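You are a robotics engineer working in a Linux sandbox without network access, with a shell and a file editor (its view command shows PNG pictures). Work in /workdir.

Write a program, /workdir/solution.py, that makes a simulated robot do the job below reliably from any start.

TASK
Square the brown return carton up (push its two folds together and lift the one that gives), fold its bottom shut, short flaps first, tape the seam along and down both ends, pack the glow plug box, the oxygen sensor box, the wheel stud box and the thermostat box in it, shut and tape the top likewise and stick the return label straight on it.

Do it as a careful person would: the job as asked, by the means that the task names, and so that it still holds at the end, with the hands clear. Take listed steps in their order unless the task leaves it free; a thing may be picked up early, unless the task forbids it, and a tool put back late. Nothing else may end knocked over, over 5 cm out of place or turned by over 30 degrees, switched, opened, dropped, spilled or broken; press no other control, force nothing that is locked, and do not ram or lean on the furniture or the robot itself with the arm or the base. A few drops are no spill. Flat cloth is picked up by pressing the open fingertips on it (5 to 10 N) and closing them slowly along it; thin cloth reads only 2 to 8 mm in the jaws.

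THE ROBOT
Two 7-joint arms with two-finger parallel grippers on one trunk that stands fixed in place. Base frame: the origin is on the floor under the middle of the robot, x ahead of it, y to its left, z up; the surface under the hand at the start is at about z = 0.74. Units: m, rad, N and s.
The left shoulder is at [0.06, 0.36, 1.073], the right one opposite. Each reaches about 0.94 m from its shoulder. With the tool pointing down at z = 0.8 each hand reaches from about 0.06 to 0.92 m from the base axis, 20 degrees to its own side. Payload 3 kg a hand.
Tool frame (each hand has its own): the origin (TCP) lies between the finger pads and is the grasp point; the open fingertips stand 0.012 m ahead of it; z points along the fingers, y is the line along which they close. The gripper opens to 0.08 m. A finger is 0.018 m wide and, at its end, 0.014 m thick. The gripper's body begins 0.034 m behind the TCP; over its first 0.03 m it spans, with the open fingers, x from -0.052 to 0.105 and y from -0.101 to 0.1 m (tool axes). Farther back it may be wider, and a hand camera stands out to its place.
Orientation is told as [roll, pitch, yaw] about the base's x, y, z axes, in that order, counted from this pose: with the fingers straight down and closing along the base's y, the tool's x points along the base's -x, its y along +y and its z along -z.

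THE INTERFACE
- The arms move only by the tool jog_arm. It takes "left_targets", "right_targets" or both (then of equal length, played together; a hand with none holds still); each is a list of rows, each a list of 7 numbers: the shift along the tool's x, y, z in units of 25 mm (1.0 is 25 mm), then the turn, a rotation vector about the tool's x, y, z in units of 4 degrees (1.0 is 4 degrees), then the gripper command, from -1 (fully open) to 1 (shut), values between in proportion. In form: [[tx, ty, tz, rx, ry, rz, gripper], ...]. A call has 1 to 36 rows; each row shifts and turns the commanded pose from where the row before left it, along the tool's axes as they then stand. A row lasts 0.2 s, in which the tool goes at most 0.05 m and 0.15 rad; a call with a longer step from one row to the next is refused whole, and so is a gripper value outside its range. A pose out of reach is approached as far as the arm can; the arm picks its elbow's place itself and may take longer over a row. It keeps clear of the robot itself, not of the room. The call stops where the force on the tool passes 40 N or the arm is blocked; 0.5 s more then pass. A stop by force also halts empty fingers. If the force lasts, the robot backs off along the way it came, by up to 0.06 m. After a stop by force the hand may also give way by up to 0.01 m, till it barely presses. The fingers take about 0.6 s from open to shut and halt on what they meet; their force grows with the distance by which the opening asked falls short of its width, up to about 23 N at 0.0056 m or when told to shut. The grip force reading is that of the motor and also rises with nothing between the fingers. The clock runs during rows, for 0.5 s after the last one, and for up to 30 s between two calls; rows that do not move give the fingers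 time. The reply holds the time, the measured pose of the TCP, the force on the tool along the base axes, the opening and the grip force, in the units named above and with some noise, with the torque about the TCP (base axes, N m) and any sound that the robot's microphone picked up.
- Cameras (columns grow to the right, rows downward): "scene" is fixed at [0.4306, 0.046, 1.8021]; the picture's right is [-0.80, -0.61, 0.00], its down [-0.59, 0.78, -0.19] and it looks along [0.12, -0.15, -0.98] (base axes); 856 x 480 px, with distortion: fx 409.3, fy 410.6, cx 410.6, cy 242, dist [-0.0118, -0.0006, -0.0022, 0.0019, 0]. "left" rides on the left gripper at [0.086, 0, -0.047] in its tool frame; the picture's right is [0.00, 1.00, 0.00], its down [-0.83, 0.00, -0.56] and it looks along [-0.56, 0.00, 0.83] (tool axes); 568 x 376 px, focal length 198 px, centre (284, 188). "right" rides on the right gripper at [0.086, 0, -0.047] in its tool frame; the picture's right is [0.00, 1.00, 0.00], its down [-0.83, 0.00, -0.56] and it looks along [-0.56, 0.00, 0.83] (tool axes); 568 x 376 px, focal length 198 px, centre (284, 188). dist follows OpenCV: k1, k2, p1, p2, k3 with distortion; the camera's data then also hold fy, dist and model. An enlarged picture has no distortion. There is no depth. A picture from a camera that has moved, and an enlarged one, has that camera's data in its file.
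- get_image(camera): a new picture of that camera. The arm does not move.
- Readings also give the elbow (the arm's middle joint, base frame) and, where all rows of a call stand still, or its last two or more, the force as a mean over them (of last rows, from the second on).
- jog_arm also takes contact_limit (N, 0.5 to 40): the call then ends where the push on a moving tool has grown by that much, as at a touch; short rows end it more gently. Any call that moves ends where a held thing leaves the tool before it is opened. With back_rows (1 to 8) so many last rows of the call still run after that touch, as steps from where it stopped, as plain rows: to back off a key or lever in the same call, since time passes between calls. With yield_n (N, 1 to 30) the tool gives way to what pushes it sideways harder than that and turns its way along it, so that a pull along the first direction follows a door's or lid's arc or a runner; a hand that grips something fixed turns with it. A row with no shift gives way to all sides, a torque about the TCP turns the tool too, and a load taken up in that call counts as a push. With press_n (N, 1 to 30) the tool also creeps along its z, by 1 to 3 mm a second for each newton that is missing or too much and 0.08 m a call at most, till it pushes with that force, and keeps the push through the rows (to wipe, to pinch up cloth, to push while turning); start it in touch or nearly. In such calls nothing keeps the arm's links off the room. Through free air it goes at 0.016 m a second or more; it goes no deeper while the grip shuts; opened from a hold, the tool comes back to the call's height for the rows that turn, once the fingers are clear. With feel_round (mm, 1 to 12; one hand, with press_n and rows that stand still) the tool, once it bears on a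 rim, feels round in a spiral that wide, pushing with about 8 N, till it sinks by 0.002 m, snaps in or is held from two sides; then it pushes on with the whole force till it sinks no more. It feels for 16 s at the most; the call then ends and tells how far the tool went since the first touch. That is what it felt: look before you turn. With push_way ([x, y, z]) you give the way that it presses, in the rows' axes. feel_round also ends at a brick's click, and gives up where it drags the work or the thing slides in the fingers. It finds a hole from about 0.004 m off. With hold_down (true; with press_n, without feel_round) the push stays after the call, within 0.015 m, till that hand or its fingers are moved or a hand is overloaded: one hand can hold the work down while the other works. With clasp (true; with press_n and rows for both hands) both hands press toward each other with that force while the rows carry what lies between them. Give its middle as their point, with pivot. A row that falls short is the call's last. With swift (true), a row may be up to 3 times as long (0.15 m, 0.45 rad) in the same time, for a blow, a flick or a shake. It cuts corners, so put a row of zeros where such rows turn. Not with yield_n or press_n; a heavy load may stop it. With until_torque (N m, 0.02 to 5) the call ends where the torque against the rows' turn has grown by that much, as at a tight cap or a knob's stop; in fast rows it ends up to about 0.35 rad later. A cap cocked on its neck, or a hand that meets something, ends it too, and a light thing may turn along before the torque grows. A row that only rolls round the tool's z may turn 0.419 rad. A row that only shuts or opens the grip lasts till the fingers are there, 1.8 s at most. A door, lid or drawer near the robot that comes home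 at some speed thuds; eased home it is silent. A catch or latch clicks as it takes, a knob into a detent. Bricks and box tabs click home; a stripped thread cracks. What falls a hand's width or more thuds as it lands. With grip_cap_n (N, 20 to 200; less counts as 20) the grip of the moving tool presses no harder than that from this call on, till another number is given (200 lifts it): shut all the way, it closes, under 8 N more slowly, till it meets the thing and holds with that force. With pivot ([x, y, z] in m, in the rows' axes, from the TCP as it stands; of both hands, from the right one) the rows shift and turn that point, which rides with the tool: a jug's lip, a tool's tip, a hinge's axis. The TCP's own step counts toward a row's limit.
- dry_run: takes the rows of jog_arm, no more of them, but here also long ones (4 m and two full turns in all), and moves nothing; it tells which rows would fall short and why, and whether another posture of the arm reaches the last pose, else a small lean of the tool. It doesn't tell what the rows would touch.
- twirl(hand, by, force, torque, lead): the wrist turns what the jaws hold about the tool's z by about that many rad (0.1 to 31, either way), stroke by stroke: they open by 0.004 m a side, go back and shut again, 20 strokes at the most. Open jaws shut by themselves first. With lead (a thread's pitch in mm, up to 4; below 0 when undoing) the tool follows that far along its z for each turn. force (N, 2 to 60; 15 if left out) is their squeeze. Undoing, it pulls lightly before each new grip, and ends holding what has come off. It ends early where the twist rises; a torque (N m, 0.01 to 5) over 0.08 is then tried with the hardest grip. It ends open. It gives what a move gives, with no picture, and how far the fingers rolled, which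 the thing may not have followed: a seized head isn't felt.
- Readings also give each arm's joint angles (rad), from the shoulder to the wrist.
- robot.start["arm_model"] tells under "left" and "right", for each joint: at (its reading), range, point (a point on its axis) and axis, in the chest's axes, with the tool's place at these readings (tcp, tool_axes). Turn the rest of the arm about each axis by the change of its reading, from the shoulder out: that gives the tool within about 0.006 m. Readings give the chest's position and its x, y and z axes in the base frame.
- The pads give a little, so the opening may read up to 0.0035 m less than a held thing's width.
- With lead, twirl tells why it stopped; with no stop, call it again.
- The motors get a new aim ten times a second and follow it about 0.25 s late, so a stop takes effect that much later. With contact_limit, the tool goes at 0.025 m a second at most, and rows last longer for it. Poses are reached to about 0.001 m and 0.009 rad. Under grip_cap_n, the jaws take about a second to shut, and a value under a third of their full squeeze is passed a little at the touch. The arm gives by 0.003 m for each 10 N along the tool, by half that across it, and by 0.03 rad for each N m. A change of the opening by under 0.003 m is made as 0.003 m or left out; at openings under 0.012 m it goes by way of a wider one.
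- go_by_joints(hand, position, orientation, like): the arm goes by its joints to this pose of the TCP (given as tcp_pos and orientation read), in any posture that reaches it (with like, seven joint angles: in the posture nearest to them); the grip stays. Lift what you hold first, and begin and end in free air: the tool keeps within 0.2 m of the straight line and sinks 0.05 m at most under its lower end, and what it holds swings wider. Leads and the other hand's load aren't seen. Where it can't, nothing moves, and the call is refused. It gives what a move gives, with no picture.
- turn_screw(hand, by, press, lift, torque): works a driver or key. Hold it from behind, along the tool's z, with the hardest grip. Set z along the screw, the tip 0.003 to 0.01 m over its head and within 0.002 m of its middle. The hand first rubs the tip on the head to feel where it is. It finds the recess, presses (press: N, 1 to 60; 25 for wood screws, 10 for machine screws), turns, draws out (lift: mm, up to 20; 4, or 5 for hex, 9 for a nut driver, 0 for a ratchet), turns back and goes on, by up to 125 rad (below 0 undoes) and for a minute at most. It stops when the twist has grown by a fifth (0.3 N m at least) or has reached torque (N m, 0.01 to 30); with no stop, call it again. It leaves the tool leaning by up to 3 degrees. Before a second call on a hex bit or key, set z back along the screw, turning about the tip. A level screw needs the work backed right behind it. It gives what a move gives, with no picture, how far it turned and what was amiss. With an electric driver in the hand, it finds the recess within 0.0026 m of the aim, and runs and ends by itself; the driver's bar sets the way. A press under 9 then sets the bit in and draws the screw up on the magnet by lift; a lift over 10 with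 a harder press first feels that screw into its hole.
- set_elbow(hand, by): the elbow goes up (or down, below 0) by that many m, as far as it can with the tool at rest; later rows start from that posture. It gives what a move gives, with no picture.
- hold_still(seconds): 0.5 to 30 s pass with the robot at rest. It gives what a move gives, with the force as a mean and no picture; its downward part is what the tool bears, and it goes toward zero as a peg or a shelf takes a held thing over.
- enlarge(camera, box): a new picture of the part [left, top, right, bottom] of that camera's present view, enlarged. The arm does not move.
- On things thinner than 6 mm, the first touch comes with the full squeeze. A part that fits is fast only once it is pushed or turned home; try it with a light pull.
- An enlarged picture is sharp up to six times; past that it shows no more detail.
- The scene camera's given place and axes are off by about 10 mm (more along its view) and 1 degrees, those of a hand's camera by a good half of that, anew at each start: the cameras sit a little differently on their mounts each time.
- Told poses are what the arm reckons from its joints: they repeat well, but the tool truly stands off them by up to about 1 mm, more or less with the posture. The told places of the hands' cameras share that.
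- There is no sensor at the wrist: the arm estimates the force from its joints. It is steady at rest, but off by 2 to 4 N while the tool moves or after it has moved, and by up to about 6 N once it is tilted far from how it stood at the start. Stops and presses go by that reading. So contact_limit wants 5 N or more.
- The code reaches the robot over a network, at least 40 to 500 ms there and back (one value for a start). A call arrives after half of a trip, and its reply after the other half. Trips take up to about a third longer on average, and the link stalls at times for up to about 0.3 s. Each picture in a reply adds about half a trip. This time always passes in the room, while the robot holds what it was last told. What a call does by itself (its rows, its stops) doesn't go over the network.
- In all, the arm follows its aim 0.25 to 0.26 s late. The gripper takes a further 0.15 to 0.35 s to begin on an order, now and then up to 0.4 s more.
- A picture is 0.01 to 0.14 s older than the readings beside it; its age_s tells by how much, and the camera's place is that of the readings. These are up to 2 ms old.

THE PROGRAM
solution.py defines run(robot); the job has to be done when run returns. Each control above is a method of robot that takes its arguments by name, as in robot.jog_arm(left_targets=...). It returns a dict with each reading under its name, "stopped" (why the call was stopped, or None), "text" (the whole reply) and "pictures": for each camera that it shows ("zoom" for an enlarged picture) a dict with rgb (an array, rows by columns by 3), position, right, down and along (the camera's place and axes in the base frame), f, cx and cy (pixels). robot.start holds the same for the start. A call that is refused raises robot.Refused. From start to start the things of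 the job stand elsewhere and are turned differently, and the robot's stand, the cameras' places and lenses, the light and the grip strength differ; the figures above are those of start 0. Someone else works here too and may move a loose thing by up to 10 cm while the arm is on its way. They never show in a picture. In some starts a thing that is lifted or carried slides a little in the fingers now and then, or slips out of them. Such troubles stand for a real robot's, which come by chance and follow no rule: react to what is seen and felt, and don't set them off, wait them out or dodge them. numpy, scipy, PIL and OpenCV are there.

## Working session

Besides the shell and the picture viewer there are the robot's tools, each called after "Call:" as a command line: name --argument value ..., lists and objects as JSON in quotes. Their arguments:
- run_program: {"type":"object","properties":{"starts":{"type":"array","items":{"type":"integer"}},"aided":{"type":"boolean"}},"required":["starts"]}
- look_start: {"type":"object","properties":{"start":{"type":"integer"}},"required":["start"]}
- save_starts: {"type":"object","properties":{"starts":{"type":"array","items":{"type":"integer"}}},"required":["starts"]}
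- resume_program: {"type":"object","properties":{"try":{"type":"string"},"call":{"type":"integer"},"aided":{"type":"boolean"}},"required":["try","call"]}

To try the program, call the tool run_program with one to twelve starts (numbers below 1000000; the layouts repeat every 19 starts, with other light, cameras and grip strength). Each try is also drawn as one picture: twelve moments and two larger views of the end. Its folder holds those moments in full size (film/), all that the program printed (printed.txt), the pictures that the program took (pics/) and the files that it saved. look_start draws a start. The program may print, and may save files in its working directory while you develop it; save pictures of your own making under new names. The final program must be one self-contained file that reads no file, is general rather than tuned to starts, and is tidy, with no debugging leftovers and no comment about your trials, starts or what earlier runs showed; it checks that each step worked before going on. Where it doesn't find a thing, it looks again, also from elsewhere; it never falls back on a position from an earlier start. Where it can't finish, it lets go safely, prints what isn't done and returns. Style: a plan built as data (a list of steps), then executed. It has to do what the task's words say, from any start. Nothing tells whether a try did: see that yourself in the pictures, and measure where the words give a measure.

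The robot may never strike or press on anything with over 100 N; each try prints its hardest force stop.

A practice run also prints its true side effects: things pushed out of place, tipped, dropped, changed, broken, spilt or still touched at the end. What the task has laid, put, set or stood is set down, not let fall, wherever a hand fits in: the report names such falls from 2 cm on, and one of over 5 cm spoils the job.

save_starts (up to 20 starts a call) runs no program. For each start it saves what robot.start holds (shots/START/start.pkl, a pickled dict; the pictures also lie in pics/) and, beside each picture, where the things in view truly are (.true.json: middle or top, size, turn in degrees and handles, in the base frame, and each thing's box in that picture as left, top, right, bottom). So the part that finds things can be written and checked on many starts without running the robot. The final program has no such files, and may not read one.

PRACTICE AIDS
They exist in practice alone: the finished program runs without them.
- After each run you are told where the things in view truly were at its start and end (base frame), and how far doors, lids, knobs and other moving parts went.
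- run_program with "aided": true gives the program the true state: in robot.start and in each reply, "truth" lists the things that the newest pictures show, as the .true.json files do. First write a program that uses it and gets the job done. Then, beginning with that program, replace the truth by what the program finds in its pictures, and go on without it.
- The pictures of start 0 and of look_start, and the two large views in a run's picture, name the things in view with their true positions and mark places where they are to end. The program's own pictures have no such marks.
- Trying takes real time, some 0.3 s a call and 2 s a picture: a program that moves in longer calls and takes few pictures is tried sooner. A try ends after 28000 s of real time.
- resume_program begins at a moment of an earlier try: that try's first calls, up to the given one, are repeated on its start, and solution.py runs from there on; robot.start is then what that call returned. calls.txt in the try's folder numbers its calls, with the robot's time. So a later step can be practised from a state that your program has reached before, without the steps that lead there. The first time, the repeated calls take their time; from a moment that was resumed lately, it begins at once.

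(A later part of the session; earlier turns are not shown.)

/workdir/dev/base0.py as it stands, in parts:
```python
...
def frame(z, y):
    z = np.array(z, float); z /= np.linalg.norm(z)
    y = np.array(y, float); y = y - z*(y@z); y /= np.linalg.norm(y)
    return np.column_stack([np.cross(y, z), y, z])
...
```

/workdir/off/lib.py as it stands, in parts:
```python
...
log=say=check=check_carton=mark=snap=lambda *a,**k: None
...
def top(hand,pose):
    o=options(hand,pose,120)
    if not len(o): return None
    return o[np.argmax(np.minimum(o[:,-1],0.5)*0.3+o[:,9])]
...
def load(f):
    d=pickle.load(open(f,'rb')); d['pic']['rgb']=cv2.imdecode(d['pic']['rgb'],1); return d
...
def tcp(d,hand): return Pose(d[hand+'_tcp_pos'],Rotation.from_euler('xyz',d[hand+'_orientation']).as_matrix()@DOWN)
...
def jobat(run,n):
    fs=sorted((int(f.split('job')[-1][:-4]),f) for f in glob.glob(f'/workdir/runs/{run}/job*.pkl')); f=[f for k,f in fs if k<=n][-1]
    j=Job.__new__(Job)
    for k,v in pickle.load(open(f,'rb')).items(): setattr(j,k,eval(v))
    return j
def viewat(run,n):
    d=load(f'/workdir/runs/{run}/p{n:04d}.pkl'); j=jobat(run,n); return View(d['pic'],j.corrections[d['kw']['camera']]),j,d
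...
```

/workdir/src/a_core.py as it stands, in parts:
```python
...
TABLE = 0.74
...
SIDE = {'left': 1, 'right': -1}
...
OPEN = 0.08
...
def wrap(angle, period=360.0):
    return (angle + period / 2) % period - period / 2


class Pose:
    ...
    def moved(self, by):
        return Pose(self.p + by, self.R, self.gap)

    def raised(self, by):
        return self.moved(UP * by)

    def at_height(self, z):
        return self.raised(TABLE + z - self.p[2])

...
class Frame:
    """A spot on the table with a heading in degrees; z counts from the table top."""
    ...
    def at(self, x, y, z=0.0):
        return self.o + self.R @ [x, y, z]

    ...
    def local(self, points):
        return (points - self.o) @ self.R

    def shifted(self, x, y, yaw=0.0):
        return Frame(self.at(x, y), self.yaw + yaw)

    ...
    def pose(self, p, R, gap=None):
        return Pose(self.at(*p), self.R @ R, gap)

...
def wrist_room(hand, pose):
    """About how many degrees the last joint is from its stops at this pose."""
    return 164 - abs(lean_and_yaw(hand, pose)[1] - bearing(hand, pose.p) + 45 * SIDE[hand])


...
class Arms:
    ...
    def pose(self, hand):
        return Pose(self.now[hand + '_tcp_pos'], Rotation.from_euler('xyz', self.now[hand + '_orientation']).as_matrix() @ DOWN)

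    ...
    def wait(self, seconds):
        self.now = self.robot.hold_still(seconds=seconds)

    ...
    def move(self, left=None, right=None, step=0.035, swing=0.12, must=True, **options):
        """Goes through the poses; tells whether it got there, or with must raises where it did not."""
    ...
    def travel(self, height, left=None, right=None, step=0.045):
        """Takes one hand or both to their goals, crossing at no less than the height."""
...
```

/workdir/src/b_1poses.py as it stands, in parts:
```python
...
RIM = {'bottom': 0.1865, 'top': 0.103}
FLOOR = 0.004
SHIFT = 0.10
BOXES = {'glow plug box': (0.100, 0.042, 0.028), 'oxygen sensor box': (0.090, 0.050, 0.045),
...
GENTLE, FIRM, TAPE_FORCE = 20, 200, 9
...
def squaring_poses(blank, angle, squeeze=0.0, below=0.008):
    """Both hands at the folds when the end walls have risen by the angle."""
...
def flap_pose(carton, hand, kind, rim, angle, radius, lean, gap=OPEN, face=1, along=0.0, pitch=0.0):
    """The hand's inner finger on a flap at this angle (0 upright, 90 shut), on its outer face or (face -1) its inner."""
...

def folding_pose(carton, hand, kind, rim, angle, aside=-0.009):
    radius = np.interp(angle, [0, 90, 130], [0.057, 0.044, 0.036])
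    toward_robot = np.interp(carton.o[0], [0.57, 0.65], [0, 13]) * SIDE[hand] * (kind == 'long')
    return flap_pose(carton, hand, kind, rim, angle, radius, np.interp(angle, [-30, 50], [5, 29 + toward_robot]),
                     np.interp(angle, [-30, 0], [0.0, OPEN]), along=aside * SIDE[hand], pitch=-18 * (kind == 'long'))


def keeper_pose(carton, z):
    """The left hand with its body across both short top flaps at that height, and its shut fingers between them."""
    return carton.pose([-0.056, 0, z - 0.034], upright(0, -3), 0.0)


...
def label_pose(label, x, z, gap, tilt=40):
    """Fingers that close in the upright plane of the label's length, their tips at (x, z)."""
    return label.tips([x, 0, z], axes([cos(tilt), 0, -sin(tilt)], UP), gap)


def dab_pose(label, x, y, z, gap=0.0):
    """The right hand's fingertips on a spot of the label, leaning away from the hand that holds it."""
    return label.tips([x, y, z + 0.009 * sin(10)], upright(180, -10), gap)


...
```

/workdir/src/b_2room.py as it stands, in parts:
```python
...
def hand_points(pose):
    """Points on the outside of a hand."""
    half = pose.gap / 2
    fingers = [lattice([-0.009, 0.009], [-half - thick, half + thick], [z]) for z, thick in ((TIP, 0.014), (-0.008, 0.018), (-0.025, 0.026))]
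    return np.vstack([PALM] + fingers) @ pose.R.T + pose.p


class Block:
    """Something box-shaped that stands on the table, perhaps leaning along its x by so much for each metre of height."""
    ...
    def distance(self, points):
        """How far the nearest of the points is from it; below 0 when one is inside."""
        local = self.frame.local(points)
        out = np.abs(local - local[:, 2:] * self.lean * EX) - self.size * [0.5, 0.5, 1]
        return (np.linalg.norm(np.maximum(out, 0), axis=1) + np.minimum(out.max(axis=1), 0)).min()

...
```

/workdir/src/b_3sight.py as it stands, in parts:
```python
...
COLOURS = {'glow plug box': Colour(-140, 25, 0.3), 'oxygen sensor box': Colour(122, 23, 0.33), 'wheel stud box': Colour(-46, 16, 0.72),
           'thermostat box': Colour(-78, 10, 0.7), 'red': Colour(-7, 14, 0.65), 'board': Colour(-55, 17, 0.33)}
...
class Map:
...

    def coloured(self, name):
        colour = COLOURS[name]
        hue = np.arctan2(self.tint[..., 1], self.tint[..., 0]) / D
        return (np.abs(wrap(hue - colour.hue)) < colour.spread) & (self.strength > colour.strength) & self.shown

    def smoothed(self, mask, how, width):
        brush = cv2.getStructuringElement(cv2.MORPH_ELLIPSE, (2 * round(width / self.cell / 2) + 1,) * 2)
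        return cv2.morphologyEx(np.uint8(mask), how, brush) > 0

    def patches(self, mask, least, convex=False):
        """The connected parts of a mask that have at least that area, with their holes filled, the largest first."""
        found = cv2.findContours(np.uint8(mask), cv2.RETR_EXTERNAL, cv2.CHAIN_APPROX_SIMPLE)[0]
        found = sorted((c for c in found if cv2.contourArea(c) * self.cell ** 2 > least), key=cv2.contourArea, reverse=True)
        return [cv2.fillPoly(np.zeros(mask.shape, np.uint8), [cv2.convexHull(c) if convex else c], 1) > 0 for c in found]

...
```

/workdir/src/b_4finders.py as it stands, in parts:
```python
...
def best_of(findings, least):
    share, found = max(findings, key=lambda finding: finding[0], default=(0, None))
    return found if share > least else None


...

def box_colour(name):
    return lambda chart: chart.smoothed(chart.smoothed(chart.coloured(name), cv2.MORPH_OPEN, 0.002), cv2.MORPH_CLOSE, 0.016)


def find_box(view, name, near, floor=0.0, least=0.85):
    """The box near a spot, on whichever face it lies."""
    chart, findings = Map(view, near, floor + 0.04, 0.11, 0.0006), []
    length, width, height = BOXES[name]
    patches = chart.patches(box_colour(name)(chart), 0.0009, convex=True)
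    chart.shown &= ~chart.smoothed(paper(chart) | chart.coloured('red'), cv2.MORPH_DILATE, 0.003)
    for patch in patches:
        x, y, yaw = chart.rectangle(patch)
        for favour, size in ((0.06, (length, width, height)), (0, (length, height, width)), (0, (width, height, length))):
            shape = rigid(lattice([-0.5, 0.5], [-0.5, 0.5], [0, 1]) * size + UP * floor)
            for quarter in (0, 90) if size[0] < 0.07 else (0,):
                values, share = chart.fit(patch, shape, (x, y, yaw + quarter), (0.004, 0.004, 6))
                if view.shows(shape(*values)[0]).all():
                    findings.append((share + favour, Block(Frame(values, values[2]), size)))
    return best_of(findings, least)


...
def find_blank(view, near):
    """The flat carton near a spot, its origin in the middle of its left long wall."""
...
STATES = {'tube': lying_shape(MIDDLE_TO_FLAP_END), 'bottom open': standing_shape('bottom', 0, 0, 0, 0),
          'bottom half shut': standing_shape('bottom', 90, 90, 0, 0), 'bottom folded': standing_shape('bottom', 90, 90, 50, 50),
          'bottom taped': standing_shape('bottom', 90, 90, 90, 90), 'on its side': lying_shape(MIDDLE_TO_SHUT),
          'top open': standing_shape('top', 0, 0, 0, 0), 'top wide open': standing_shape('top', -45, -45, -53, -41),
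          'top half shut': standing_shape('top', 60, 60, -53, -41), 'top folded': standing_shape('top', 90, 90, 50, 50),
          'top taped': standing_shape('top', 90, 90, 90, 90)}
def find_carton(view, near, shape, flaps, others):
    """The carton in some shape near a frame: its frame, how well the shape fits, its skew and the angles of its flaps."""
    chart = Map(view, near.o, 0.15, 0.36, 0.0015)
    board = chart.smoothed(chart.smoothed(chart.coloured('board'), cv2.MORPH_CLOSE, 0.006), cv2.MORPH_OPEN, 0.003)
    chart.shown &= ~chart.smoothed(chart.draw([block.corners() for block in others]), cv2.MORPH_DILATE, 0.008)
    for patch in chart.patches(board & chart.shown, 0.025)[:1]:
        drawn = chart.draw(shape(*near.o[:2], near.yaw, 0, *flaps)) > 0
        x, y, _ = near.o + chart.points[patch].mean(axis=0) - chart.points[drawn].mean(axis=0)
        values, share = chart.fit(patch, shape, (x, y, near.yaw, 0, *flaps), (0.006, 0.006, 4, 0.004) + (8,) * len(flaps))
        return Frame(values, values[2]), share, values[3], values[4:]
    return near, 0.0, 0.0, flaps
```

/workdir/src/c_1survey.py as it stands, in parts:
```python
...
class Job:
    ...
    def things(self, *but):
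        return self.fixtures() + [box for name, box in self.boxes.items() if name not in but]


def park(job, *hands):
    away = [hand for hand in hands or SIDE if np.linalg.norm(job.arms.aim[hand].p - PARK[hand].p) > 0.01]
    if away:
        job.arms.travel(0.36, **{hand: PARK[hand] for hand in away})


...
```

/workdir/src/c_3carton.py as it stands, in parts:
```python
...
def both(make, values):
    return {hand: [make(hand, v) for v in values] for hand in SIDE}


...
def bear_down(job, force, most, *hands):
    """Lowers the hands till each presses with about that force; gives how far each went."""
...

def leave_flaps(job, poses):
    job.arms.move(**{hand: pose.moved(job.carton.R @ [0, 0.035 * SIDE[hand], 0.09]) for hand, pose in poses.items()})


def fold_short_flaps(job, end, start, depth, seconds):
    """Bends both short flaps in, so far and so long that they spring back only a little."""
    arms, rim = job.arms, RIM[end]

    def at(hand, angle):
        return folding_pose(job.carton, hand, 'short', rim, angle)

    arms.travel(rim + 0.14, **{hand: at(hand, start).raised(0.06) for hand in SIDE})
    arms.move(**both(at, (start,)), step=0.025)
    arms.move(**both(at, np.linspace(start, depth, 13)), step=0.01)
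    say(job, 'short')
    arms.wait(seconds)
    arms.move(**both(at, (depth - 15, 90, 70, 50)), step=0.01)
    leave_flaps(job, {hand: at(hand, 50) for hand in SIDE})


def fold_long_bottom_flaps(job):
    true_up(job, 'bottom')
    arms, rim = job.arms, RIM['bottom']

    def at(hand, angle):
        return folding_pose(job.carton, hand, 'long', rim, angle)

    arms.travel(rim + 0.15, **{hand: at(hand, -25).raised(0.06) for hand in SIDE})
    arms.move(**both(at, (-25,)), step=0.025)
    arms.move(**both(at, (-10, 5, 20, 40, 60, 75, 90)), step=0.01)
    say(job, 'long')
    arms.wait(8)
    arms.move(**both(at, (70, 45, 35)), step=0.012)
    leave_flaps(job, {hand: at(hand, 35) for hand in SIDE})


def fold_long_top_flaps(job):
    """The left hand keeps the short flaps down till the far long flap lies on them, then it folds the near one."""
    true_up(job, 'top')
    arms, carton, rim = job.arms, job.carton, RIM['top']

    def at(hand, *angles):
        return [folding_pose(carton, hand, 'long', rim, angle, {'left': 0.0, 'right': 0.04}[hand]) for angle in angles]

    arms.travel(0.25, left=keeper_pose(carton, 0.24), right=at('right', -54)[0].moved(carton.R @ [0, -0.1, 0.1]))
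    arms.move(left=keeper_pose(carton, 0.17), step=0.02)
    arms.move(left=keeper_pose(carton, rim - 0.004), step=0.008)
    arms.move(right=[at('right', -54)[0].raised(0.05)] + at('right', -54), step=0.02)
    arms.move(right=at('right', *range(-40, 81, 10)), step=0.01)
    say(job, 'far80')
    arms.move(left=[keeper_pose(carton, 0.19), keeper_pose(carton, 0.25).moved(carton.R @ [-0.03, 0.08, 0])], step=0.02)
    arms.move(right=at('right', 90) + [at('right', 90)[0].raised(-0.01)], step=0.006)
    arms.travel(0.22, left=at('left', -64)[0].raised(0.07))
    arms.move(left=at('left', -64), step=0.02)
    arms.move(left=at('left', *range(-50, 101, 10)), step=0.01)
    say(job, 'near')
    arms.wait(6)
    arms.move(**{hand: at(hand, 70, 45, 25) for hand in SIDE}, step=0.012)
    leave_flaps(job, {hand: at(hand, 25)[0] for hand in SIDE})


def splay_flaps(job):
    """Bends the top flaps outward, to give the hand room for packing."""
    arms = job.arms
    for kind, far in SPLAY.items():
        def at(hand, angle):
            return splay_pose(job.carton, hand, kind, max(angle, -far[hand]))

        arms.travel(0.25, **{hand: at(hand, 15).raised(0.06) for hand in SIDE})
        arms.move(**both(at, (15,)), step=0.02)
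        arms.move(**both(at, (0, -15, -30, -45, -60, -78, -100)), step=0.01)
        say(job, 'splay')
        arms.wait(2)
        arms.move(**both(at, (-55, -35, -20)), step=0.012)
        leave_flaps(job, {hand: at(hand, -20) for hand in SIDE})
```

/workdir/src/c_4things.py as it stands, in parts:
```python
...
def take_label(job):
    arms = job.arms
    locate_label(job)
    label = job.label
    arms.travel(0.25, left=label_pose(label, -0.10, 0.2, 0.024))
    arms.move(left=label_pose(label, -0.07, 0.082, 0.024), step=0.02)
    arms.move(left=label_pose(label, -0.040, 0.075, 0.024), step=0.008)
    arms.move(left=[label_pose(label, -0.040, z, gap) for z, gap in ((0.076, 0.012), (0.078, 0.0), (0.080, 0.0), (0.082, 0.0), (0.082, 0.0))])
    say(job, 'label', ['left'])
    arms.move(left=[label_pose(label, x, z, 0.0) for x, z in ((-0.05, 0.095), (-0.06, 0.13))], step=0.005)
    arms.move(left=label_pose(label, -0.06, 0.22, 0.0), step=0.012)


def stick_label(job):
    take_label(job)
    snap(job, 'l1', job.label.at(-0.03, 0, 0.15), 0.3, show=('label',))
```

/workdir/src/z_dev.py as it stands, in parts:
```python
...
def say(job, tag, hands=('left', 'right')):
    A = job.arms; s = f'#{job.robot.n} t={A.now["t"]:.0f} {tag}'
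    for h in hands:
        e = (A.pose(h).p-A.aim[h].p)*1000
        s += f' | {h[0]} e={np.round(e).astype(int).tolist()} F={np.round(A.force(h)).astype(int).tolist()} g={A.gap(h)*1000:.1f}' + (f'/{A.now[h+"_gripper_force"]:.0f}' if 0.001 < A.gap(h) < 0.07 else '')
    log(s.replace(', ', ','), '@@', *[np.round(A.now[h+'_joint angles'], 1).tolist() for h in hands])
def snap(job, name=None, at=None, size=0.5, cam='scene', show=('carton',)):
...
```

View /workdir/view/a.png

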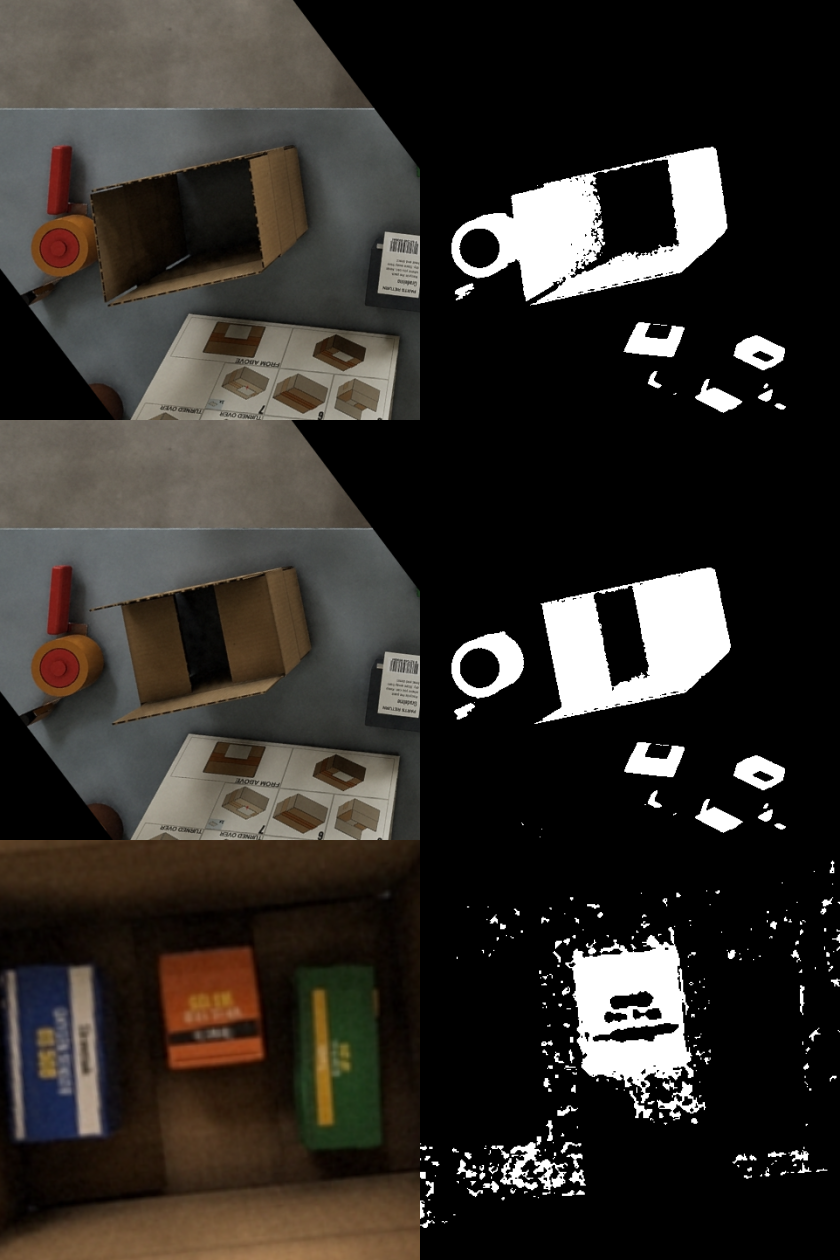

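```bash
cd /workdir && python3 - <<'EOF'
import re
p='src/b_3sight.py'; s=open(p).read()
s=s.replace("""    def coloured(self, name):
        colour = COLOURS[name]""","""    def coloured(self, name, strictness=1.0):
        colour = COLOURS[name]""").replace("(self.strength > colour.strength) & self.shown","(self.strength > colour.strength * strictness) & self.shown")
open(p,'w').write(s)
p='src/b_4finders.py'; s=open(p).read()
s=s.replace("""def box_colour(name):
    return lambda chart: chart.smoothed(chart.smoothed(chart.coloured(name), cv2.MORPH_OPEN, 0.002), cv2.MORPH_CLOSE, 0.016)
""","""def box_colour(name, strictness=1.0):
    return lambda chart: chart.smoothed(chart.smoothed(chart.coloured(name, strictness), cv2.MORPH_OPEN, 0.002), cv2.MORPH_CLOSE, 0.016)
""")
s=s.replace("""def find_box(view, name, near, floor=0.0, least=0.85):
    \"\"\"The box near a spot, on whichever face it lies.\"\"\"""","""def find_box(view, name, near, floor=0.0, least=0.85, strictness=1.0):
    \"\"\"The box near a spot, on whichever face it lies; if it does not stand out, its colour is taken more strictly.\"\"\"""")
s=s.replace("patches = chart.patches(box_colour(name)(chart), 0.0009, convex=True)","patches = chart.patches(box_colour(name, strictness)(chart), 0.0009, convex=True)")
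s=s.replace("""                    findings.append((share + favour, Block(Frame(values, values[2]), size)))
    return best_of(findings, least)
""","""                    findings.append((share + favour, Block(Frame(values, values[2]), size)))
    return best_of(findings, least) or (find_box(view, name, near, floor, least, strictness + 0.2) if strictness < 1.5 else None)
""")
s=s.replace("""    for patch in chart.patches(board & chart.shown, 0.025)[:1]:
""","""    for hull in chart.patches(board & chart.shown, 0.015, convex=True)[:1]:
        board |= chart.smoothed(hull, cv2.MORPH_DILATE, 0.004) & chart.smoothed(board | (chart.light < 0.5), cv2.MORPH_CLOSE, 0.006) & (chart.light < 0.6)
    for patch in chart.patches(board & chart.shown, 0.025)[:1]:
""")
open(p,'w').write(s)
EOF
cat > off/q2.py <<'EOF'
from lib import *
import re,time
# re-run carton fits on logged pictures
for run in sys.argv[1:]:
  for l in open(f'/workdir/runs/{run}/log.txt'):
    m=re.match(r'#(\d+)   ([a-z ]+): \[ *(-?\d+)\. +(-?\d+)\.\] (-?\d+) fit ([\d.]+) skew (-?\d+)',l)
    if not m: continue
    n=int(m[1]); v,j,d=viewat(run,n); near=j.station.shifted(int(m[3])/1000+0.005,int(m[4])/1000-0.005,0 if m[2]!='tube' else int(m[5]))
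    c,s,sk,a=find_carton(v,near,*STATES[m[2]],j.things()); t=d['all']['carton inside']
    print(n,d['kw']['camera'],m[2],m[6],'->%.3f'%s,'skew %.0f'%(sk*1000),np.round(a),np.round((c.o[:2]-(t.get('centre') or t['top'])[:2])*1000),'%.1f'%wrap(c.yaw-t['yaw'],90))
EOF
cd off && python3 q2.py 073_start40 && python3 -c "
from lib import *
v,j,d=viewat('073_start38',377)
b=find_box(v,'wheel stud box',j.carton.at(0,0),FLOOR,0.75); print(b and (j.carton.local(b.frame.o),b.size))"
```

```text
89 scene tube 0.978 ->0.975 skew 2 [] [44. -2.] 0.7
105 scene bottom open 0.691 ->0.977 skew -8 [9. 2. 9. 3.] [ 6. -8.] 0.4
108 right bottom open 0.976 ->0.979 skew -7 [ 3.  2. -1.  3.] [ 5. -6.] 0.4
121 scene bottom half shut 0.794 ->0.969 skew -6 [101.  88.  -1.   3.] [4. 1.] 0.1
124 right bottom half shut 0.954 ->0.949 skew 1 [88. 90.  3. -1.] [-2.  0.] -0.1
137 scene bottom half shut 0.794 ->0.969 skew -7 [ 93. 102.  -2.   4.] [ 5. -2.] -0.1
140 right bottom half shut 0.953 ->0.951 skew -1 [96. 90.  2. -0.] [-0. -3.] -0.4
150 scene bottom folded 0.961 ->0.965 skew -6 [100.  94.  50.  51.] [ 1. -3.] 1.1
161 scene bottom folded 0.961 ->0.963 skew -4 [90. 97. 51. 50.] [ 1. -4.] 1.7
245 scene bottom taped 0.950 ->0.953 skew -5 [102.  88.  94.  86.] [ 1. -4.] 1.6
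261 scene on its side 0.975 ->0.974 skew 6 [] [20.  6.] -2.3
276 scene top open 0.982 ->0.979 skew 3 [2. 1. 2. 3.] [ 4. -2.] -0.0
294 scene top wide open 0.977 ->0.977 skew 3 [-43. -38. -51. -43.] [-1. -3.] -0.3
316 scene top wide open 0.977 ->0.977 skew 3 [-43. -37. -52. -42.] [ 0. -3.] -0.1
338 scene top wide open 0.977 ->0.977 skew 3 [-43. -38. -52. -42.] [ 0. -3.] -0.1
359 scene top wide open 0.977 ->0.977 skew 3 [-43. -37. -53. -41.] [ 1. -3.] -0.3
380 scene top wide open 0.975 ->0.975 skew 3 [-42. -39. -53. -41.] [ 0. -2.] -0.2
391 scene top half shut 0.972 ->0.976 skew 2 [ 63.  66. -53. -41.] [ 1. -2.] -0.1
402 scene top half shut 0.972 ->0.977 skew 3 [ 63.  65. -53. -41.] [ 1. -2.] -0.4
420 scene top folded 0.794 ->0.791 skew 30 [80. 72. 59. 19.] [-30.  -3.] -16.7
423 right top folded 0.710 ->0.711 skew -31 [112.  92.  88.  77.] [-46.  -8.] 21.1
(array([-0.02,  0.  ,  0.  ]), array([0.05, 0.06, 0.04]))
```

```bash
cd /workdir && python3 - <<'EOF'
p='src/b_1poses.py'; s=open(p).read()
old=s[s.index("def folding_pose"):s.index("def keeper_pose")]
new='''def folding_pose(carton, hand, kind, rim, angle, aside=-0.009):
    """A hand that folds a flap in; it leans outward so that it gets under one that is bent out."""
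    radius = np.interp(angle, [0, 90, 130], [0.057, 0.044, 0.036])
    leans = (18, 29) if kind == 'short' else (12, 29) if hand == 'right' else (29, np.interp(carton.o[0], [0.57, 0.65], [29, 42]))
    return flap_pose(carton, hand, kind, rim, angle, radius, np.interp(angle, [-30, 50], leans),
                     np.interp(angle, [-30, 0], [0.0, OPEN]), along=aside * SIDE[hand], pitch=-18 * (kind == 'long'))


'''
s=s.replace(old,new); open(p,'w').write(s)
p='src/c_3carton.py'; s=open(p).read()
s=s.replace("""    arms.travel(0.22, left=at('left', -64)[0].raised(0.07))
    arms.move(left=at('left', -64), step=0.02)
    arms.move(left=at('left', *range(-50, 101, 10)), step=0.01)
""","""    arms.travel(0.22, left=way_under(carton, at('left', -64)[0])[0])
    arms.move(left=way_under(carton, at('left', -64)[0]), step=0.02)
    say(job, 'under')
    snap(job, 'u1', carton.at(0, 0, 0.1), 0.5)
    arms.move(left=at('left', *range(-50, 101, 10)), step=0.01)
""")
s=s.replace("""    arms.move(right=[at('right', -54)[0].raised(0.05)] + at('right', -54), step=0.02)
""","""    arms.move(right=way_under(carton, at('right', -54)[0]), step=0.02)
""")
s=s.replace("""    arms.travel(rim + 0.14, **{hand: at(hand, start).raised(0.06) for hand in SIDE})
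    arms.move(**both(at, (start,)), step=0.025)
""","""    come_to_flaps(job, rim, {hand: at(hand, start) for hand in SIDE})
""")
s=s.replace("""    arms.travel(rim + 0.15, **{hand: at(hand, -25).raised(0.06) for hand in SIDE})
    arms.move(**both(at, (-25,)), step=0.025)
""","""    come_to_flaps(job, rim, {hand: at(hand, -25) for hand in SIDE})
""")
s=s.replace("""def leave_flaps(""","""def way_under(carton, pose):
    \"\"\"The way in along the fingers to a pose at a flap.\"\"\"
    return [pose.moved(pose.R[:, 2] * -0.06), pose]


def come_to_flaps(job, rim, poses):
    job.arms.travel(rim + 0.15, **{hand: way_under(job.carton, pose)[0] for hand, pose in poses.items()})
    job.arms.move(**poses, step=0.025)


def leave_flaps(""")
s=s.replace("way_under(carton, pose)","way_under(pose)").replace("way_under(carton, ","way_under(").replace("way_under(job.carton, ","way_under(")
s=s.replace("""        arms.move(**both(at, (15,)), step=0.02)
""","""        arms.move(**both(at, (15,)), step=0.02)
        snap(job, show=('inside',))
""").replace("""        arms.wait(2)
        arms.move(**both(at, (-55, -35, -20)), step=0.012)
""","""        arms.wait(2)
        snap(job, 's' + kind, job.carton.at(0, 0, 0.1), 0.5, show=('inside',))
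        arms.move(**both(at, (-55, -35, -20)), step=0.012)
        snap(job, 't' + kind, job.carton.at(0, 0, 0.1), 0.5, show=('inside',))
""")
open(p,'w').write(s)
p='src/c_4things.py'; s=open(p).read()
s=s[:s.index("def stick_label")]+'''def dab(job, spot, x, y):
    """Presses a spot of the label down with the right hand's fingertips."""
    job.arms.move(right=[job.arms.aim['right'].at_height(LID + 0.04), dab_pose(spot, x, y, LID + 0.025), dab_pose(spot, x, y, LID + 0.005)], step=0.015)
    sunk = bear_down(job, 8, 0.016, 'right')
    say(job, 'dab %.1f' % (sunk['right'] * 1000))


def stick_label(job):
    """Lays the label's free end on the near flap, pins it, lets go of the other end and presses all of it down."""
    take_label(job)
    snap(job, 'l1', job.label.at(-0.03, 0, 0.15), 0.3, show=('label',))
    arms, spot = job.arms, job.carton.shifted(-0.045, 0.04, -90)

    def held(back, z, gap=0.0):
        return label_pose(spot, -0.040 - back, LID + z, gap, 15)

    arms.travel(0.25, left=held(-0.008, 0.1), step=0.025)
    snap(job, 'l2', spot.at(0, 0, 0.15), 0.3, show=('label',))
    arms.move(left=held(-0.008, 0.05), step=0.012)
    snap(job, 'l3', cam='left', show=('label',))
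    arms.move(left=held(0, 0.018), step=0.004)
    snap(job, 'l4', cam='left', show=('label',))
    arms.travel(0.25, right=dab_pose(spot, 0.04, 0, LID + 0.06))
    dab(job, spot, 0.04, 0)
    dab(job, spot, 0.005, 0)
    snap(job, 'l5', cam='left', show=('label',))
    arms.move(left=held(0, 0.024, 0.014))
    snap(job, 'l6', cam='left', show=('label',))
    arms.move(left=held(0.05, 0.024, 0.014), step=0.004)
    say(job, 'off')
    snap(job, 'l7', cam='left', show=('label',))
    park(job, 'left')
    for x, y in ((-0.02, 0), (-0.045, 0.02), (-0.045, -0.02), (0.045, -0.02), (0.045, 0.02)):
        dab(job, spot, x, y)
    park(job)
    snap(job, 'l8', spot.at(0, 0, 0.1), 0.3, show=('label',))


'''
s=s.replace("""(0.082, 0.0), (0.082, 0.0))])""","""(0.082, 0.0), (0.082, 0.0))], grip_cap_n=FIRM)""")
open(p,'w').write(s)
p='src/b_1poses.py'; s=open(p).read()
s=s.replace("FLOOR = 0.004\n","FLOOR, LID = 0.004, 0.106\n"); open(p,'w').write(s)
EOF
cat > off/q3.py <<'EOF'
from lib import *
for st in (Frame((0.485,-0.2),4),Frame((0.58,-0.25),8),Frame((0.645,-0.15),8)):
  for x in (-0.045,0.045):
    spot=st.shifted(x,0.04,-90); p=label_pose(spot,-0.04,LID+0.018,0.0,15); print(np.round(p.R[:,0],1),top('left',p))
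    d=dab_pose(spot,0.005,0,LID); A=hand_points(p); B=hand_points(d); print('  gap',np.linalg.norm(A[:,None]-B[None],axis=2).min().round(3),'carton',Block(st,(0.178,0.248,0.106)).distance(A).round(3), 'low',A[:,2].min()-TABLE, wrist_room('right',d))
  for a in (-64,-25):
    p=folding_pose(st,'left','long',0.103,a,0); print(a,p.p,top('left',way_under(p)[0]))
print(top('left',label_pose(Frame((0.65,0.1),0),-0.04,0.075,0.0)))
EOF
cd off && python3 q3.py
```

```text
[1.  0.1 0. ] [-0.19  0.77  0.94  2.2   2.08  0.59  1.6   0.32 -0.34  1.27  0.48]
  gap 0.031 carton 0.002 low 0.03834716761952006 141.66084458140963
[1.  0.1 0. ] [ 0.16  0.66  0.49  2.02  1.93  0.8   1.94  0.3  -0.28  1.28  0.14]
  gap 0.031 carton 0.002 low 0.03834716761952006 137.73921702134822
-64 [ 0.32 -0.21  0.86] [ 1.14  0.3   0.03  2.22 -1.21  0.37  0.68  0.13 -0.2   1.35  0.82]
-25 [ 0.35 -0.21  0.89] [ 1.12  0.24 -0.01  2.22 -1.07  0.36  0.49  0.13 -0.22  1.36  0.82]
[1.  0.1 0. ] [-0.    0.9   0.84  1.86  2.    0.49  1.74  0.34 -0.3   1.23  0.34]
  gap 0.031 carton 0.002 low 0.03834716761952017 127.14797835011791
[1.  0.1 0. ] [ 1.52  1.32 -1.13  1.78  2.72  1.47 -3.6   0.15 -0.05  1.12  0.05]
  gap 0.031 carton 0.002 low 0.03834716761952017 125.88654985087629
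-64 [ 0.41 -0.27  0.86] [ 1.17  0.52 -0.09  1.9  -0.92  0.38  0.39  0.16 -0.15  1.31  0.96]
-25 [ 0.44 -0.27  0.89] [ 1.11  0.47 -0.06  1.88 -0.82  0.41  0.25  0.16 -0.17  1.32  0.99]
[1.  0.1 0. ] [ 0.23  0.66  0.3   1.94  1.91  0.88  2.03  0.3  -0.28  1.27  0.05]
  gap 0.031 carton 0.002 low 0.03834716761952017 134.79928817497176
[1.  0.1 0. ] [-0.51  1.51  1.26  1.77  0.26  0.18 -3.46  0.37 -0.45  1.07  0.19]
  gap 0.031 carton 0.002 low 0.03834716761952017 132.7117534984904
-64 [ 0.48 -0.17  0.86] [ 1.    0.4  -0.13  2.1  -1.08  0.22  0.39  0.18 -0.2   1.33  0.8 ]
-25 [ 0.51 -0.17  0.89] [ 0.95  0.36 -0.11  2.08 -0.93  0.24  0.2   0.18 -0.21  1.34  0.82]
[ 0.37  0.5   0.1   2.14 -2.26  0.5   1.02  0.27 -0.27  1.31  0.6 ]
```

```bash
cd /workdir && python3 -c "
import cv2
im=cv2.imread('runs/073_start40/fail.png')[70:320,140:350]
M=cv2.getRotationMatrix2D((105,125),-40,4); M[:,2]+=[420-105,300-125]
cv2.imwrite('view/a.png',cv2.warpAffine(im,M,(1000,520),flags=cv2.INTER_CUBIC))"; python3 - <<'EOF'
import json,glob
for k in range(19):
    T=json.load(open(glob.glob(f'/workdir/shots/{k}/pics/*scene.true.json')[0]))
    T=T if isinstance(T,list) else T.get('things',T)
    for t in T:
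        if t['name'].endswith('label'): print(k,[round(x,2) for x in t['centre']],round(t['yaw']),end=' | ')
EOF
```

```text
0 [0.7, 0.1, 0.81] -90 | 1 [0.81, 0.2, 0.81] -90 | 2 [0.69, 0.11, 0.81] -97 | 3 [0.64, 0.03, 0.81] -74 | 4 [0.72, 0.0, 0.81] -74 | 5 [0.73, 0.14, 0.81] -117 | 6 [0.56, 0.1, 0.81] -90 | 7 [0.63, 0.12, 0.81] -69 | 8 [0.87, 0.04, 0.81] -105 | 9 [0.7, 0.14, 0.81] -90 | 10 [0.83, 0.09, 0.81] -88 | 11 [0.69, 0.08, 0.81] -118 | 12 [0.79, 0.0, 0.81] -116 | 13 [0.85, 0.11, 0.81] -86 | 14 [0.74, 0.14, 0.81] -100 | 15 [0.78, 0.01, 0.81] -99 | 16 [0.77, 0.08, 0.81] -74 | 17 [0.82, 0.01, 0.81] -105 | 18 [0.83, 0.09, 0.81] -117 | 
```

View /workdir/view/a.png

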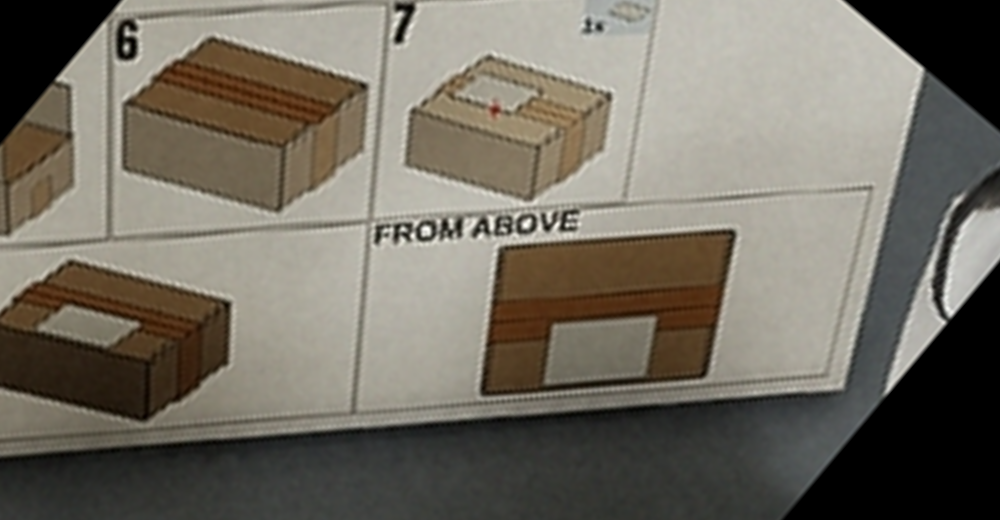

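```bash
cd /workdir && cd src && printf 'def script(job): steps(job, 0, 18); mark(job)\n' > t1.py && ./B t1.py
```

```text
(no output)
```

Call:
run_program --starts '[38,40]' --aided true

```text
start 38: the program ran to its end; ended at 128 s after 93 calls; force stops 1, the hardest at 40 N; side effects: pr carton right is still touched; pr carton left is still touched; picture: runs/074_start38/film.png
truly, at the start (base frame, m): brown return carton middle [0.6, -0.165, 0.742], turned -90.0 degrees; glow plug box middle [0.655, 0.221, 0.754], turned 79.0 degrees; brown return carton inside top [0.555, -0.165, 0.828], turned -90.0 degrees; oxygen sensor box middle [0.597, 0.029, 0.762], turned 47.0 degrees; wheel stud box middle [0.492, 0.152, 0.76], turned 50.0 degrees; thermostat box middle [0.486, 0.035, 0.765], turned 131.0 degrees; return label middle [0.705, 0.095, 0.815], turned -90.0 degrees; brown return carton back bottom flap middle [0.506, -0.335, 0.752], turned to 0.0 degrees (shut 90.0, open 0.0); brown return carton back wall middle [0.6, -0.335, 0.752], turned to 178.0 degrees (shut 90.0, open 0.0); brown return carton front bottom flap middle [0.506, -0.165, 0.742], turned to 0.0 degrees (shut 90.0, open 0.0); brown return carton back top flap middle [0.694, -0.335, 0.752], turned to 0.0 degrees (shut 90.0, open 0.0); brown return carton left bottom flap middle [0.51, -0.13, 0.749], turned to 0.0 degrees (shut 90.0, open 0.0); brown return carton left wall middle [0.6, -0.13, 0.749], turned to 2.0 degrees (shut 90.0, open 0.0); brown return carton front top flap middle [0.694, -0.165, 0.742], turned to 0.0 degrees (shut 90.0, open 0.0); brown return carton left top flap middle [0.69, -0.13, 0.749], turned to 0.0 degrees (shut 90.0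, open 0.0); label feeder middle [0.731, 0.095, 0.777], turned -90.0 degrees
truly, at the end (base frame, m): brown return carton middle [0.544, -0.195, 0.744], turned -92.0 degrees; glow plug box middle [0.655, 0.221, 0.754], turned 79.0 degrees; brown return carton inside top [0.5, -0.192, 0.831], turned -92.0 degrees; oxygen sensor box middle [0.78, 0.241, 0.762], turned 47.0 degrees; wheel stud box middle [0.492, 0.152, 0.76], turned 50.0 degrees; thermostat box middle [0.54, 0.24, 0.765], turned 131.0 degrees; return label middle [0.705, 0.095, 0.815], turned -90.0 degrees; brown return carton left wall middle [0.547, -0.131, 0.808], turned to 46.4 degrees (shut 90.0, open 0.0); brown return carton right wall middle [0.538, -0.374, 0.81], turned to 46.4 degrees (shut 90.0, open 0.0); brown return carton left bottom flap middle [0.457, -0.128, 0.808], turned to 0.0 degrees (shut 90.0, open 0.0); brown return carton left top flap middle [0.636, -0.134, 0.808], turned to 0.0 degrees (shut 90.0, open 0.0); brown return carton right top flap middle [0.628, -0.377, 0.81], turned to -0.0 degrees (shut 90.0, open 0.0); brown return carton back wall middle [0.54, -0.31, 0.873], turned to 133.6 degrees (shut 90.0, open 0.0); brown return carton right bottom flap middle [0.448, -0.371, 0.81], turned to -0.0 degrees (shut 90.0, open 0.0); brown return carton back top flap middle [0.634, -0.313, 0.873], turned to 0.0 degrees (shut 90.0, open 0.0); brown return carton front bottom flap middle [0.451, -0.192, 0.744], turned to 0.0 degrees (shut 90.0, open 0.0)
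truly, parts that move: brown return carton back bottom flap turns from 90 (shut) to 0 (open) degrees: 0 at the start, 0 to 0 on the way, 0 at the end; brown return carton back wall turns from 90 (shut) to 0 (open) degrees: 178 at the start, 133.6 to 178 on the way, 133.6 at the end; brown return carton front bottom flap turns from 90 (shut) to 0 (open) degrees: 0 at the start, 0 to 0 on the way, 0 at the end; brown return carton back top flap turns from 90 (shut) to 0 (open) degrees: 0 at the start, 0 to 0 on the way, 0 at the end; brown return carton left bottom flap turns from 90 (shut) to 0 (open) degrees: 0 at the start, 0 to 0 on the way, 0 at the end; brown return carton left wall turns from 90 (shut) to 0 (open) degrees: 2 at the start, 2 to 46.4 on the way, 46.4 at the end; brown return carton front top flap turns from 90 (shut) to 0 (open) degrees: 0 at the start, 0 to 0 on the way, 0 at the end; brown return carton left top flap turns from 90 (shut) to 0 (open) degrees: 0 at the start, 0 to 0 on the way, 0 at the end

start 40: the program ran to its end; ended at 354 s after 222 calls; force stops 0; side effects: pr carton back bottom is still touched; pr carton front bottom is still touched; pr gun is still touched; picture: runs/074_start40/film.png
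truly, at the start (base frame, m): brown return carton middle [0.501, -0.104, 0.742], turned -84.0 degrees; glow plug box middle [0.536, 0.109, 0.754], turned -47.0 degrees; brown return carton inside top [0.456, -0.109, 0.828], turned -84.0 degrees; oxygen sensor box middle [0.714, 0.286, 0.762], turned 155.0 degrees; wheel stud box middle [0.445, 0.316, 0.76], turned 45.0 degrees; thermostat box middle [0.596, 0.247, 0.765], turned -112.0 degrees; return label middle [0.69, 0.112, 0.815], turned -97.0 degrees; brown return carton back top flap middle [0.612, -0.263, 0.752], turned to 0.0 degrees (shut 90.0, open 0.0); brown return carton front top flap middle [0.594, -0.094, 0.742], turned to 0.0 degrees (shut 90.0, open 0.0); brown return carton left top flap middle [0.586, -0.06, 0.749], turned to 0.0 degrees (shut 90.0, open 0.0); leaflet middle [0.925, -0.116, 0.873], turned -96.0 degrees; brown return carton back wall middle [0.519, -0.273, 0.752], turned to 178.0 degrees (shut 90.0, open 0.0); brown return carton left wall middle [0.497, -0.069, 0.749], turned to 2.0 degrees (shut 90.0, open 0.0); label feeder middle [0.716, 0.109, 0.777], turned -97.0 degrees; brown return carton left bottom flap middle [0.407, -0.079, 0.749], turned to 0.0 degrees (shut 90.0, open 0.0); brown return carton back bottom flap middle [0.426, -0.283, 0.752], turned to 0.0 degrees (shut 90.0, open 0.0)
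truly, at the end (base frame, m): brown return carton middle [0.507, -0.226, 0.876], turned -79.0 degrees; glow plug box middle [0.485, 0.159, 0.754], turned -2.0 degrees; oxygen sensor box middle [0.714, 0.286, 0.762], turned 155.0 degrees; wheel stud box middle [0.445, 0.316, 0.76], turned 45.0 degrees; thermostat box middle [0.596, 0.247, 0.765], turned -112.0 degrees; return label middle [0.69, 0.112, 0.815], turned -97.0 degrees; brown return carton back bottom flap middle [0.636, -0.208, 0.927], turned to 90.3 degrees (shut 90.0, open 0.0); brown return carton front bottom flap middle [0.549, -0.218, 0.927], turned to 90.3 degrees (shut 90.0, open 0.0); brown return carton left bottom flap middle [0.577, -0.136, 0.923], turned to 90.0 degrees (shut 90.0, open 0.0); red tape gun middle [0.522, 0.125, 1.025], turned -79.0 degrees; brown return carton right bottom flap middle [0.609, -0.29, 0.923], turned to 90.0 degrees (shut 90.0, open 0.0); brown return carton back wall middle [0.679, -0.2, 0.876], turned to 92.3 degrees (shut 90.0, open 0.0); brown return carton left wall middle [0.57, -0.093, 0.876], turned to 87.7 degrees (shut 90.0, open 0.0); brown return carton right wall middle [0.615, -0.333, 0.876], turned to 87.7 degrees (shut 90.0, open 0.0); brown return carton back top flap middle [0.678, -0.2, 0.783], turned to 0.8 degrees (shut 90.0, open 0.0); brown return carton left top flap middle [0.57, -0.093, 0.787], turned to 0.0 degrees (shut 90.0, open 0.0)
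truly, parts that move: brown return carton back top flap turns from 90 (shut) to 0 (open) degrees: 0 at the start, 0 to 1.9 on the way, 0.8 at the end; brown return carton front top flap turns from 90 (shut) to 0 (open) degrees: 0 at the start, -0.4 to 0.9 on the way, 0.8 at the end; brown return carton left top flap turns from 90 (shut) to 0 (open) degrees: 0 at the start, 0 to 0 on the way, 0 at the end; brown return carton back wall turns from 90 (shut) to 0 (open) degrees: 178 at the start, 46.1 to 178 on the way, 92.3 at the end; brown return carton left wall turns from 90 (shut) to 0 (open) degrees: 2 at the start, 2 to 133.9 on the way, 87.7 at the end; brown return carton left bottom flap turns from 90 (shut) to 0 (open) degrees: 0 at the start, -0.9 to 147.1 on the way, 90 at the end; brown return carton back bottom flap turns from 90 (shut) to 0 (open) degrees: 0 at the start, 0 to 90.3 on the way, 90.3 at the end; brown return carton front bottom flap turns from 90 (shut) to 0 (open) degrees: 0 at the start, 0 to 90.3 on the way, 90.3 at the end
```

```bash
cd /workdir && dev/LL 14; grep -n "" runs/073_start38/log.txt | sed 's/ @@.*//' | sed -n 6,20p | cut -c1-200
```

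```text
##### 074_start38
== 2 choose where to work @ 39 t=22.2
station [ 0.565 -0.225] goal [-0.01  0.08] -2 lying [ 0.03 -0.  ] 8
== 3 square the carton up @ 39 t=22.2
#46 t=42 grip | l e=[-1,1,0] F=[1,-1,4] g=54.7/17
#50 t=49 set down | l e=[-1,1,1] F=[2,1,0] g=54.7/17
#62 t=70 grip | l e=[-1,1,0] F=[1,-1,2] g=49.0/16
#66 t=78 set down | l e=[0,1,0] F=[1,1,1] g=49.0/17
#80 t=100 press [0.011 0.01 ] | l e=[1,1,6] F=[-1,3,10] g=0.0 | r e=[1,0,6] F=[-1,0,14] g=0.0
#91   !jog_arm stopped in row 8 (left hand): F passed its limit at 40 N 
5, in square_up
<run_path>.Trouble: a move was cut short: stopped in row 8 (left hand): the force on the tool passed its limit at 40 N (the readings are from after the stop); the commanded pose is now the measured one

#93   S fail carton=[0,63,4]/-92/1 lw=46
END 93 t=127
##### 074_start40
#148   bottom folded: [18.  3.] 4 fit 0.961 skew -5 [94. 97. 50. 49.] err [ 0. -3.] 2.0 | bbf=49 fbf=49 lbf=90 lw=88 rbf=90
#156 t=250 grip | r e=[-2,-2,1] F=[2,0,-1] g=22.1/38
#175 t=282 hold | l e=[3,2,13] F=[-1,1,19] g=79.0
  wall d=2.5 F=6.5 True
  seam z=1.8 F=10.2 True  seam z=2.1 F=10.5 True  seam z=2.6 F=9.6 True
  seam z=2.7 F=11.5 True  seam z=3.4 F=9.6 True  seam z=3.5 F=8.6 True
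#210 t=342 hold | l e=[3,2,5] F=[-3,1,10] g=80.0
  wall d=7.5 F=7.4 True
#220   !jog_arm right hand out of reach, approached as far as the arm can: row 13 (row 13: the arm would meet the other arm; short by 0.011 m and 0.0 rad) | heard: snap
e "solution.py", line 1450, in guide_gun
<run_path>.Trouble: a move was cut short: right hand out of reach, approached as far as the arm can: row 13 (row 13: the arm would meet the other arm; short by 0.011 m and 0.0 rad)

#222   S fail bbf=90 carton=[-88,-1,136]/-79/90 fbf=90 lbf=90 lw=88 rbf=90 red=[0,339,285]/-79/90
END 222 t=354
6:== 2 choose where to work RESUME 39 t=22.1
7:station [ 0.565 -0.225] goal [-0.01  0.08] -2 lying [ 0.03 -0.  ] 8
8:== 3 square the carton up RESUME 39 t=22.1
9:#46 t=42 grip | l e=[0,0,0] F=[1,0,4] g=54.7/17
10:#50 t=49 set down | l e=[-1,0,1] F=[3,1,0] g=54.7/16
11:#62 t=70 grip | l e=[-1,0,1] F=[1,-2,0] g=49.0/16
12:#66 t=78 set down | l e=[-1,-1,1] F=[1,1,2] g=49.0/17
13:#78 t=99 grip | l e=[0,0,1] F=[1,-2,1] g=41.3/17
14:#82 t=105 set down | l e=[-1,1,1] F=[2,-1,0] g=41.3/17
15:#97 t=128 press [0.011 0.009] | l e=[-1,-1,6] F=[-1,5,12] g=0.0 | r e=[1,0,5] F=[-1,-2,14] g=0.0
16:#113 t=164 hook0.002 | l e=[0,1,0] F=[0,3,1] g=0.0 | r e=[1,-1,2] F=[0,-4,9] g=0.0
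17:#115 t=169 over | r e=[1,1,1] F=[1,0,5] g=0.0
18:#121   tube: [-29. -26.] -10 fit 0.978 skew -1 [] err [44. -6.] -0.1 | lw=86
19:== 4 stand it bottom up RESUME 121 t=184.3
20:#127 t=197 pinch | l e=[0,0,-1] F=[1,-3,2] g=3.4/28
```

```bash
cd /workdir/off && python3 -c "
from lib import *
d=load('/workdir/runs/074_start38/p0093.pkl')
for k in d:
    if k.startswith(('left','right')) and 'joint' not in k: print(k,d[k])
j=jobat('074_start38',93); print(j.blank_goal.o,j.blank_goal.yaw)
for n in (85,86,87):
  try:
    v,j,d=viewat('074_start38',n); b=find_blank(v,j.blank_goal.at(0,-0.08)); print(n,b.o,b.yaw,d['all']['carton']['centre'],d['all']['carton']['yaw'])
  except Exception as e: print(n,e)
for a in (30,40,45,50,60):
    l,r=squaring_poses(b,a); print(a,np.round(b.local(l.p)*1000),np.round(b.local(r.p)*1000))
d=load('/workdir/runs/074_start38/p0093.pkl'); print(b.local(tcp(d,'left').p)*1000,b.local(tcp(d,'right').p)*1000,b.local(np.array(d['all']['carton']['centre']))*1000)
"; tail -6 ../runs/074_start38/calls.txt | cut -c1-300
```

```text
left_tcp_pos [0.546, -0.0635, 0.7543]
left_orientation [-0.004, -0.129, -1.592]
left_wrist_force [1.8, 0.8, 0.1]
left_ft_torque [0.35, 0.19, -0.06]
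left_finger_gap 0.0098
left_gripper_force 0.2
left_elbow [0.303, 0.22, 1.24]
right_tcp_pos [0.5387, -0.4409, 0.879]
right_orientation [-0.003, 0.0, 1.549]
right_wrist_force [-0.1, -0.9, 3.4]
right_ft_torque [-0.08, 0.14, 0.03]
right_finger_gap 0.0
right_gripper_force 22.5
right_elbow [0.1921, -0.358, 1.3721]
[ 0.54 -0.15  0.74] -2.0
85 [ 0.55 -0.15  0.74] -1.3717018358258213 [0.545, -0.148, 0.742] -92.0
86 [ 0.55 -0.15  0.74] -1.3703228174826771 [0.545, -0.148, 0.742] -92.0
87 [Errno 2] No such file or directory: '/workdir/runs/074_start38/p0087.pkl'
30 [ -0. 115.  15.] [  -0. -296.   93.]
40 [ 0. 98. 15.] [  -0. -296.  117.]
45 [ 0. 90. 15.] [  -0. -294.  128.]
50 [ 0. 82. 15.] [  -0. -292.  138.]
60 [-0. 65. 15.] [   0. -284.  155.]
[-1.11 84.56 14.3 ] [   0.62 -292.91  139.  ] [  0.04 -46.95   4.  ]
88 115.8 s jog_arm
89 118.1 s jog_arm
90 124.6 s jog_arm
91 126.8 s jog_arm
92 127.1 s get_image
93 127.4 s enlarge
```

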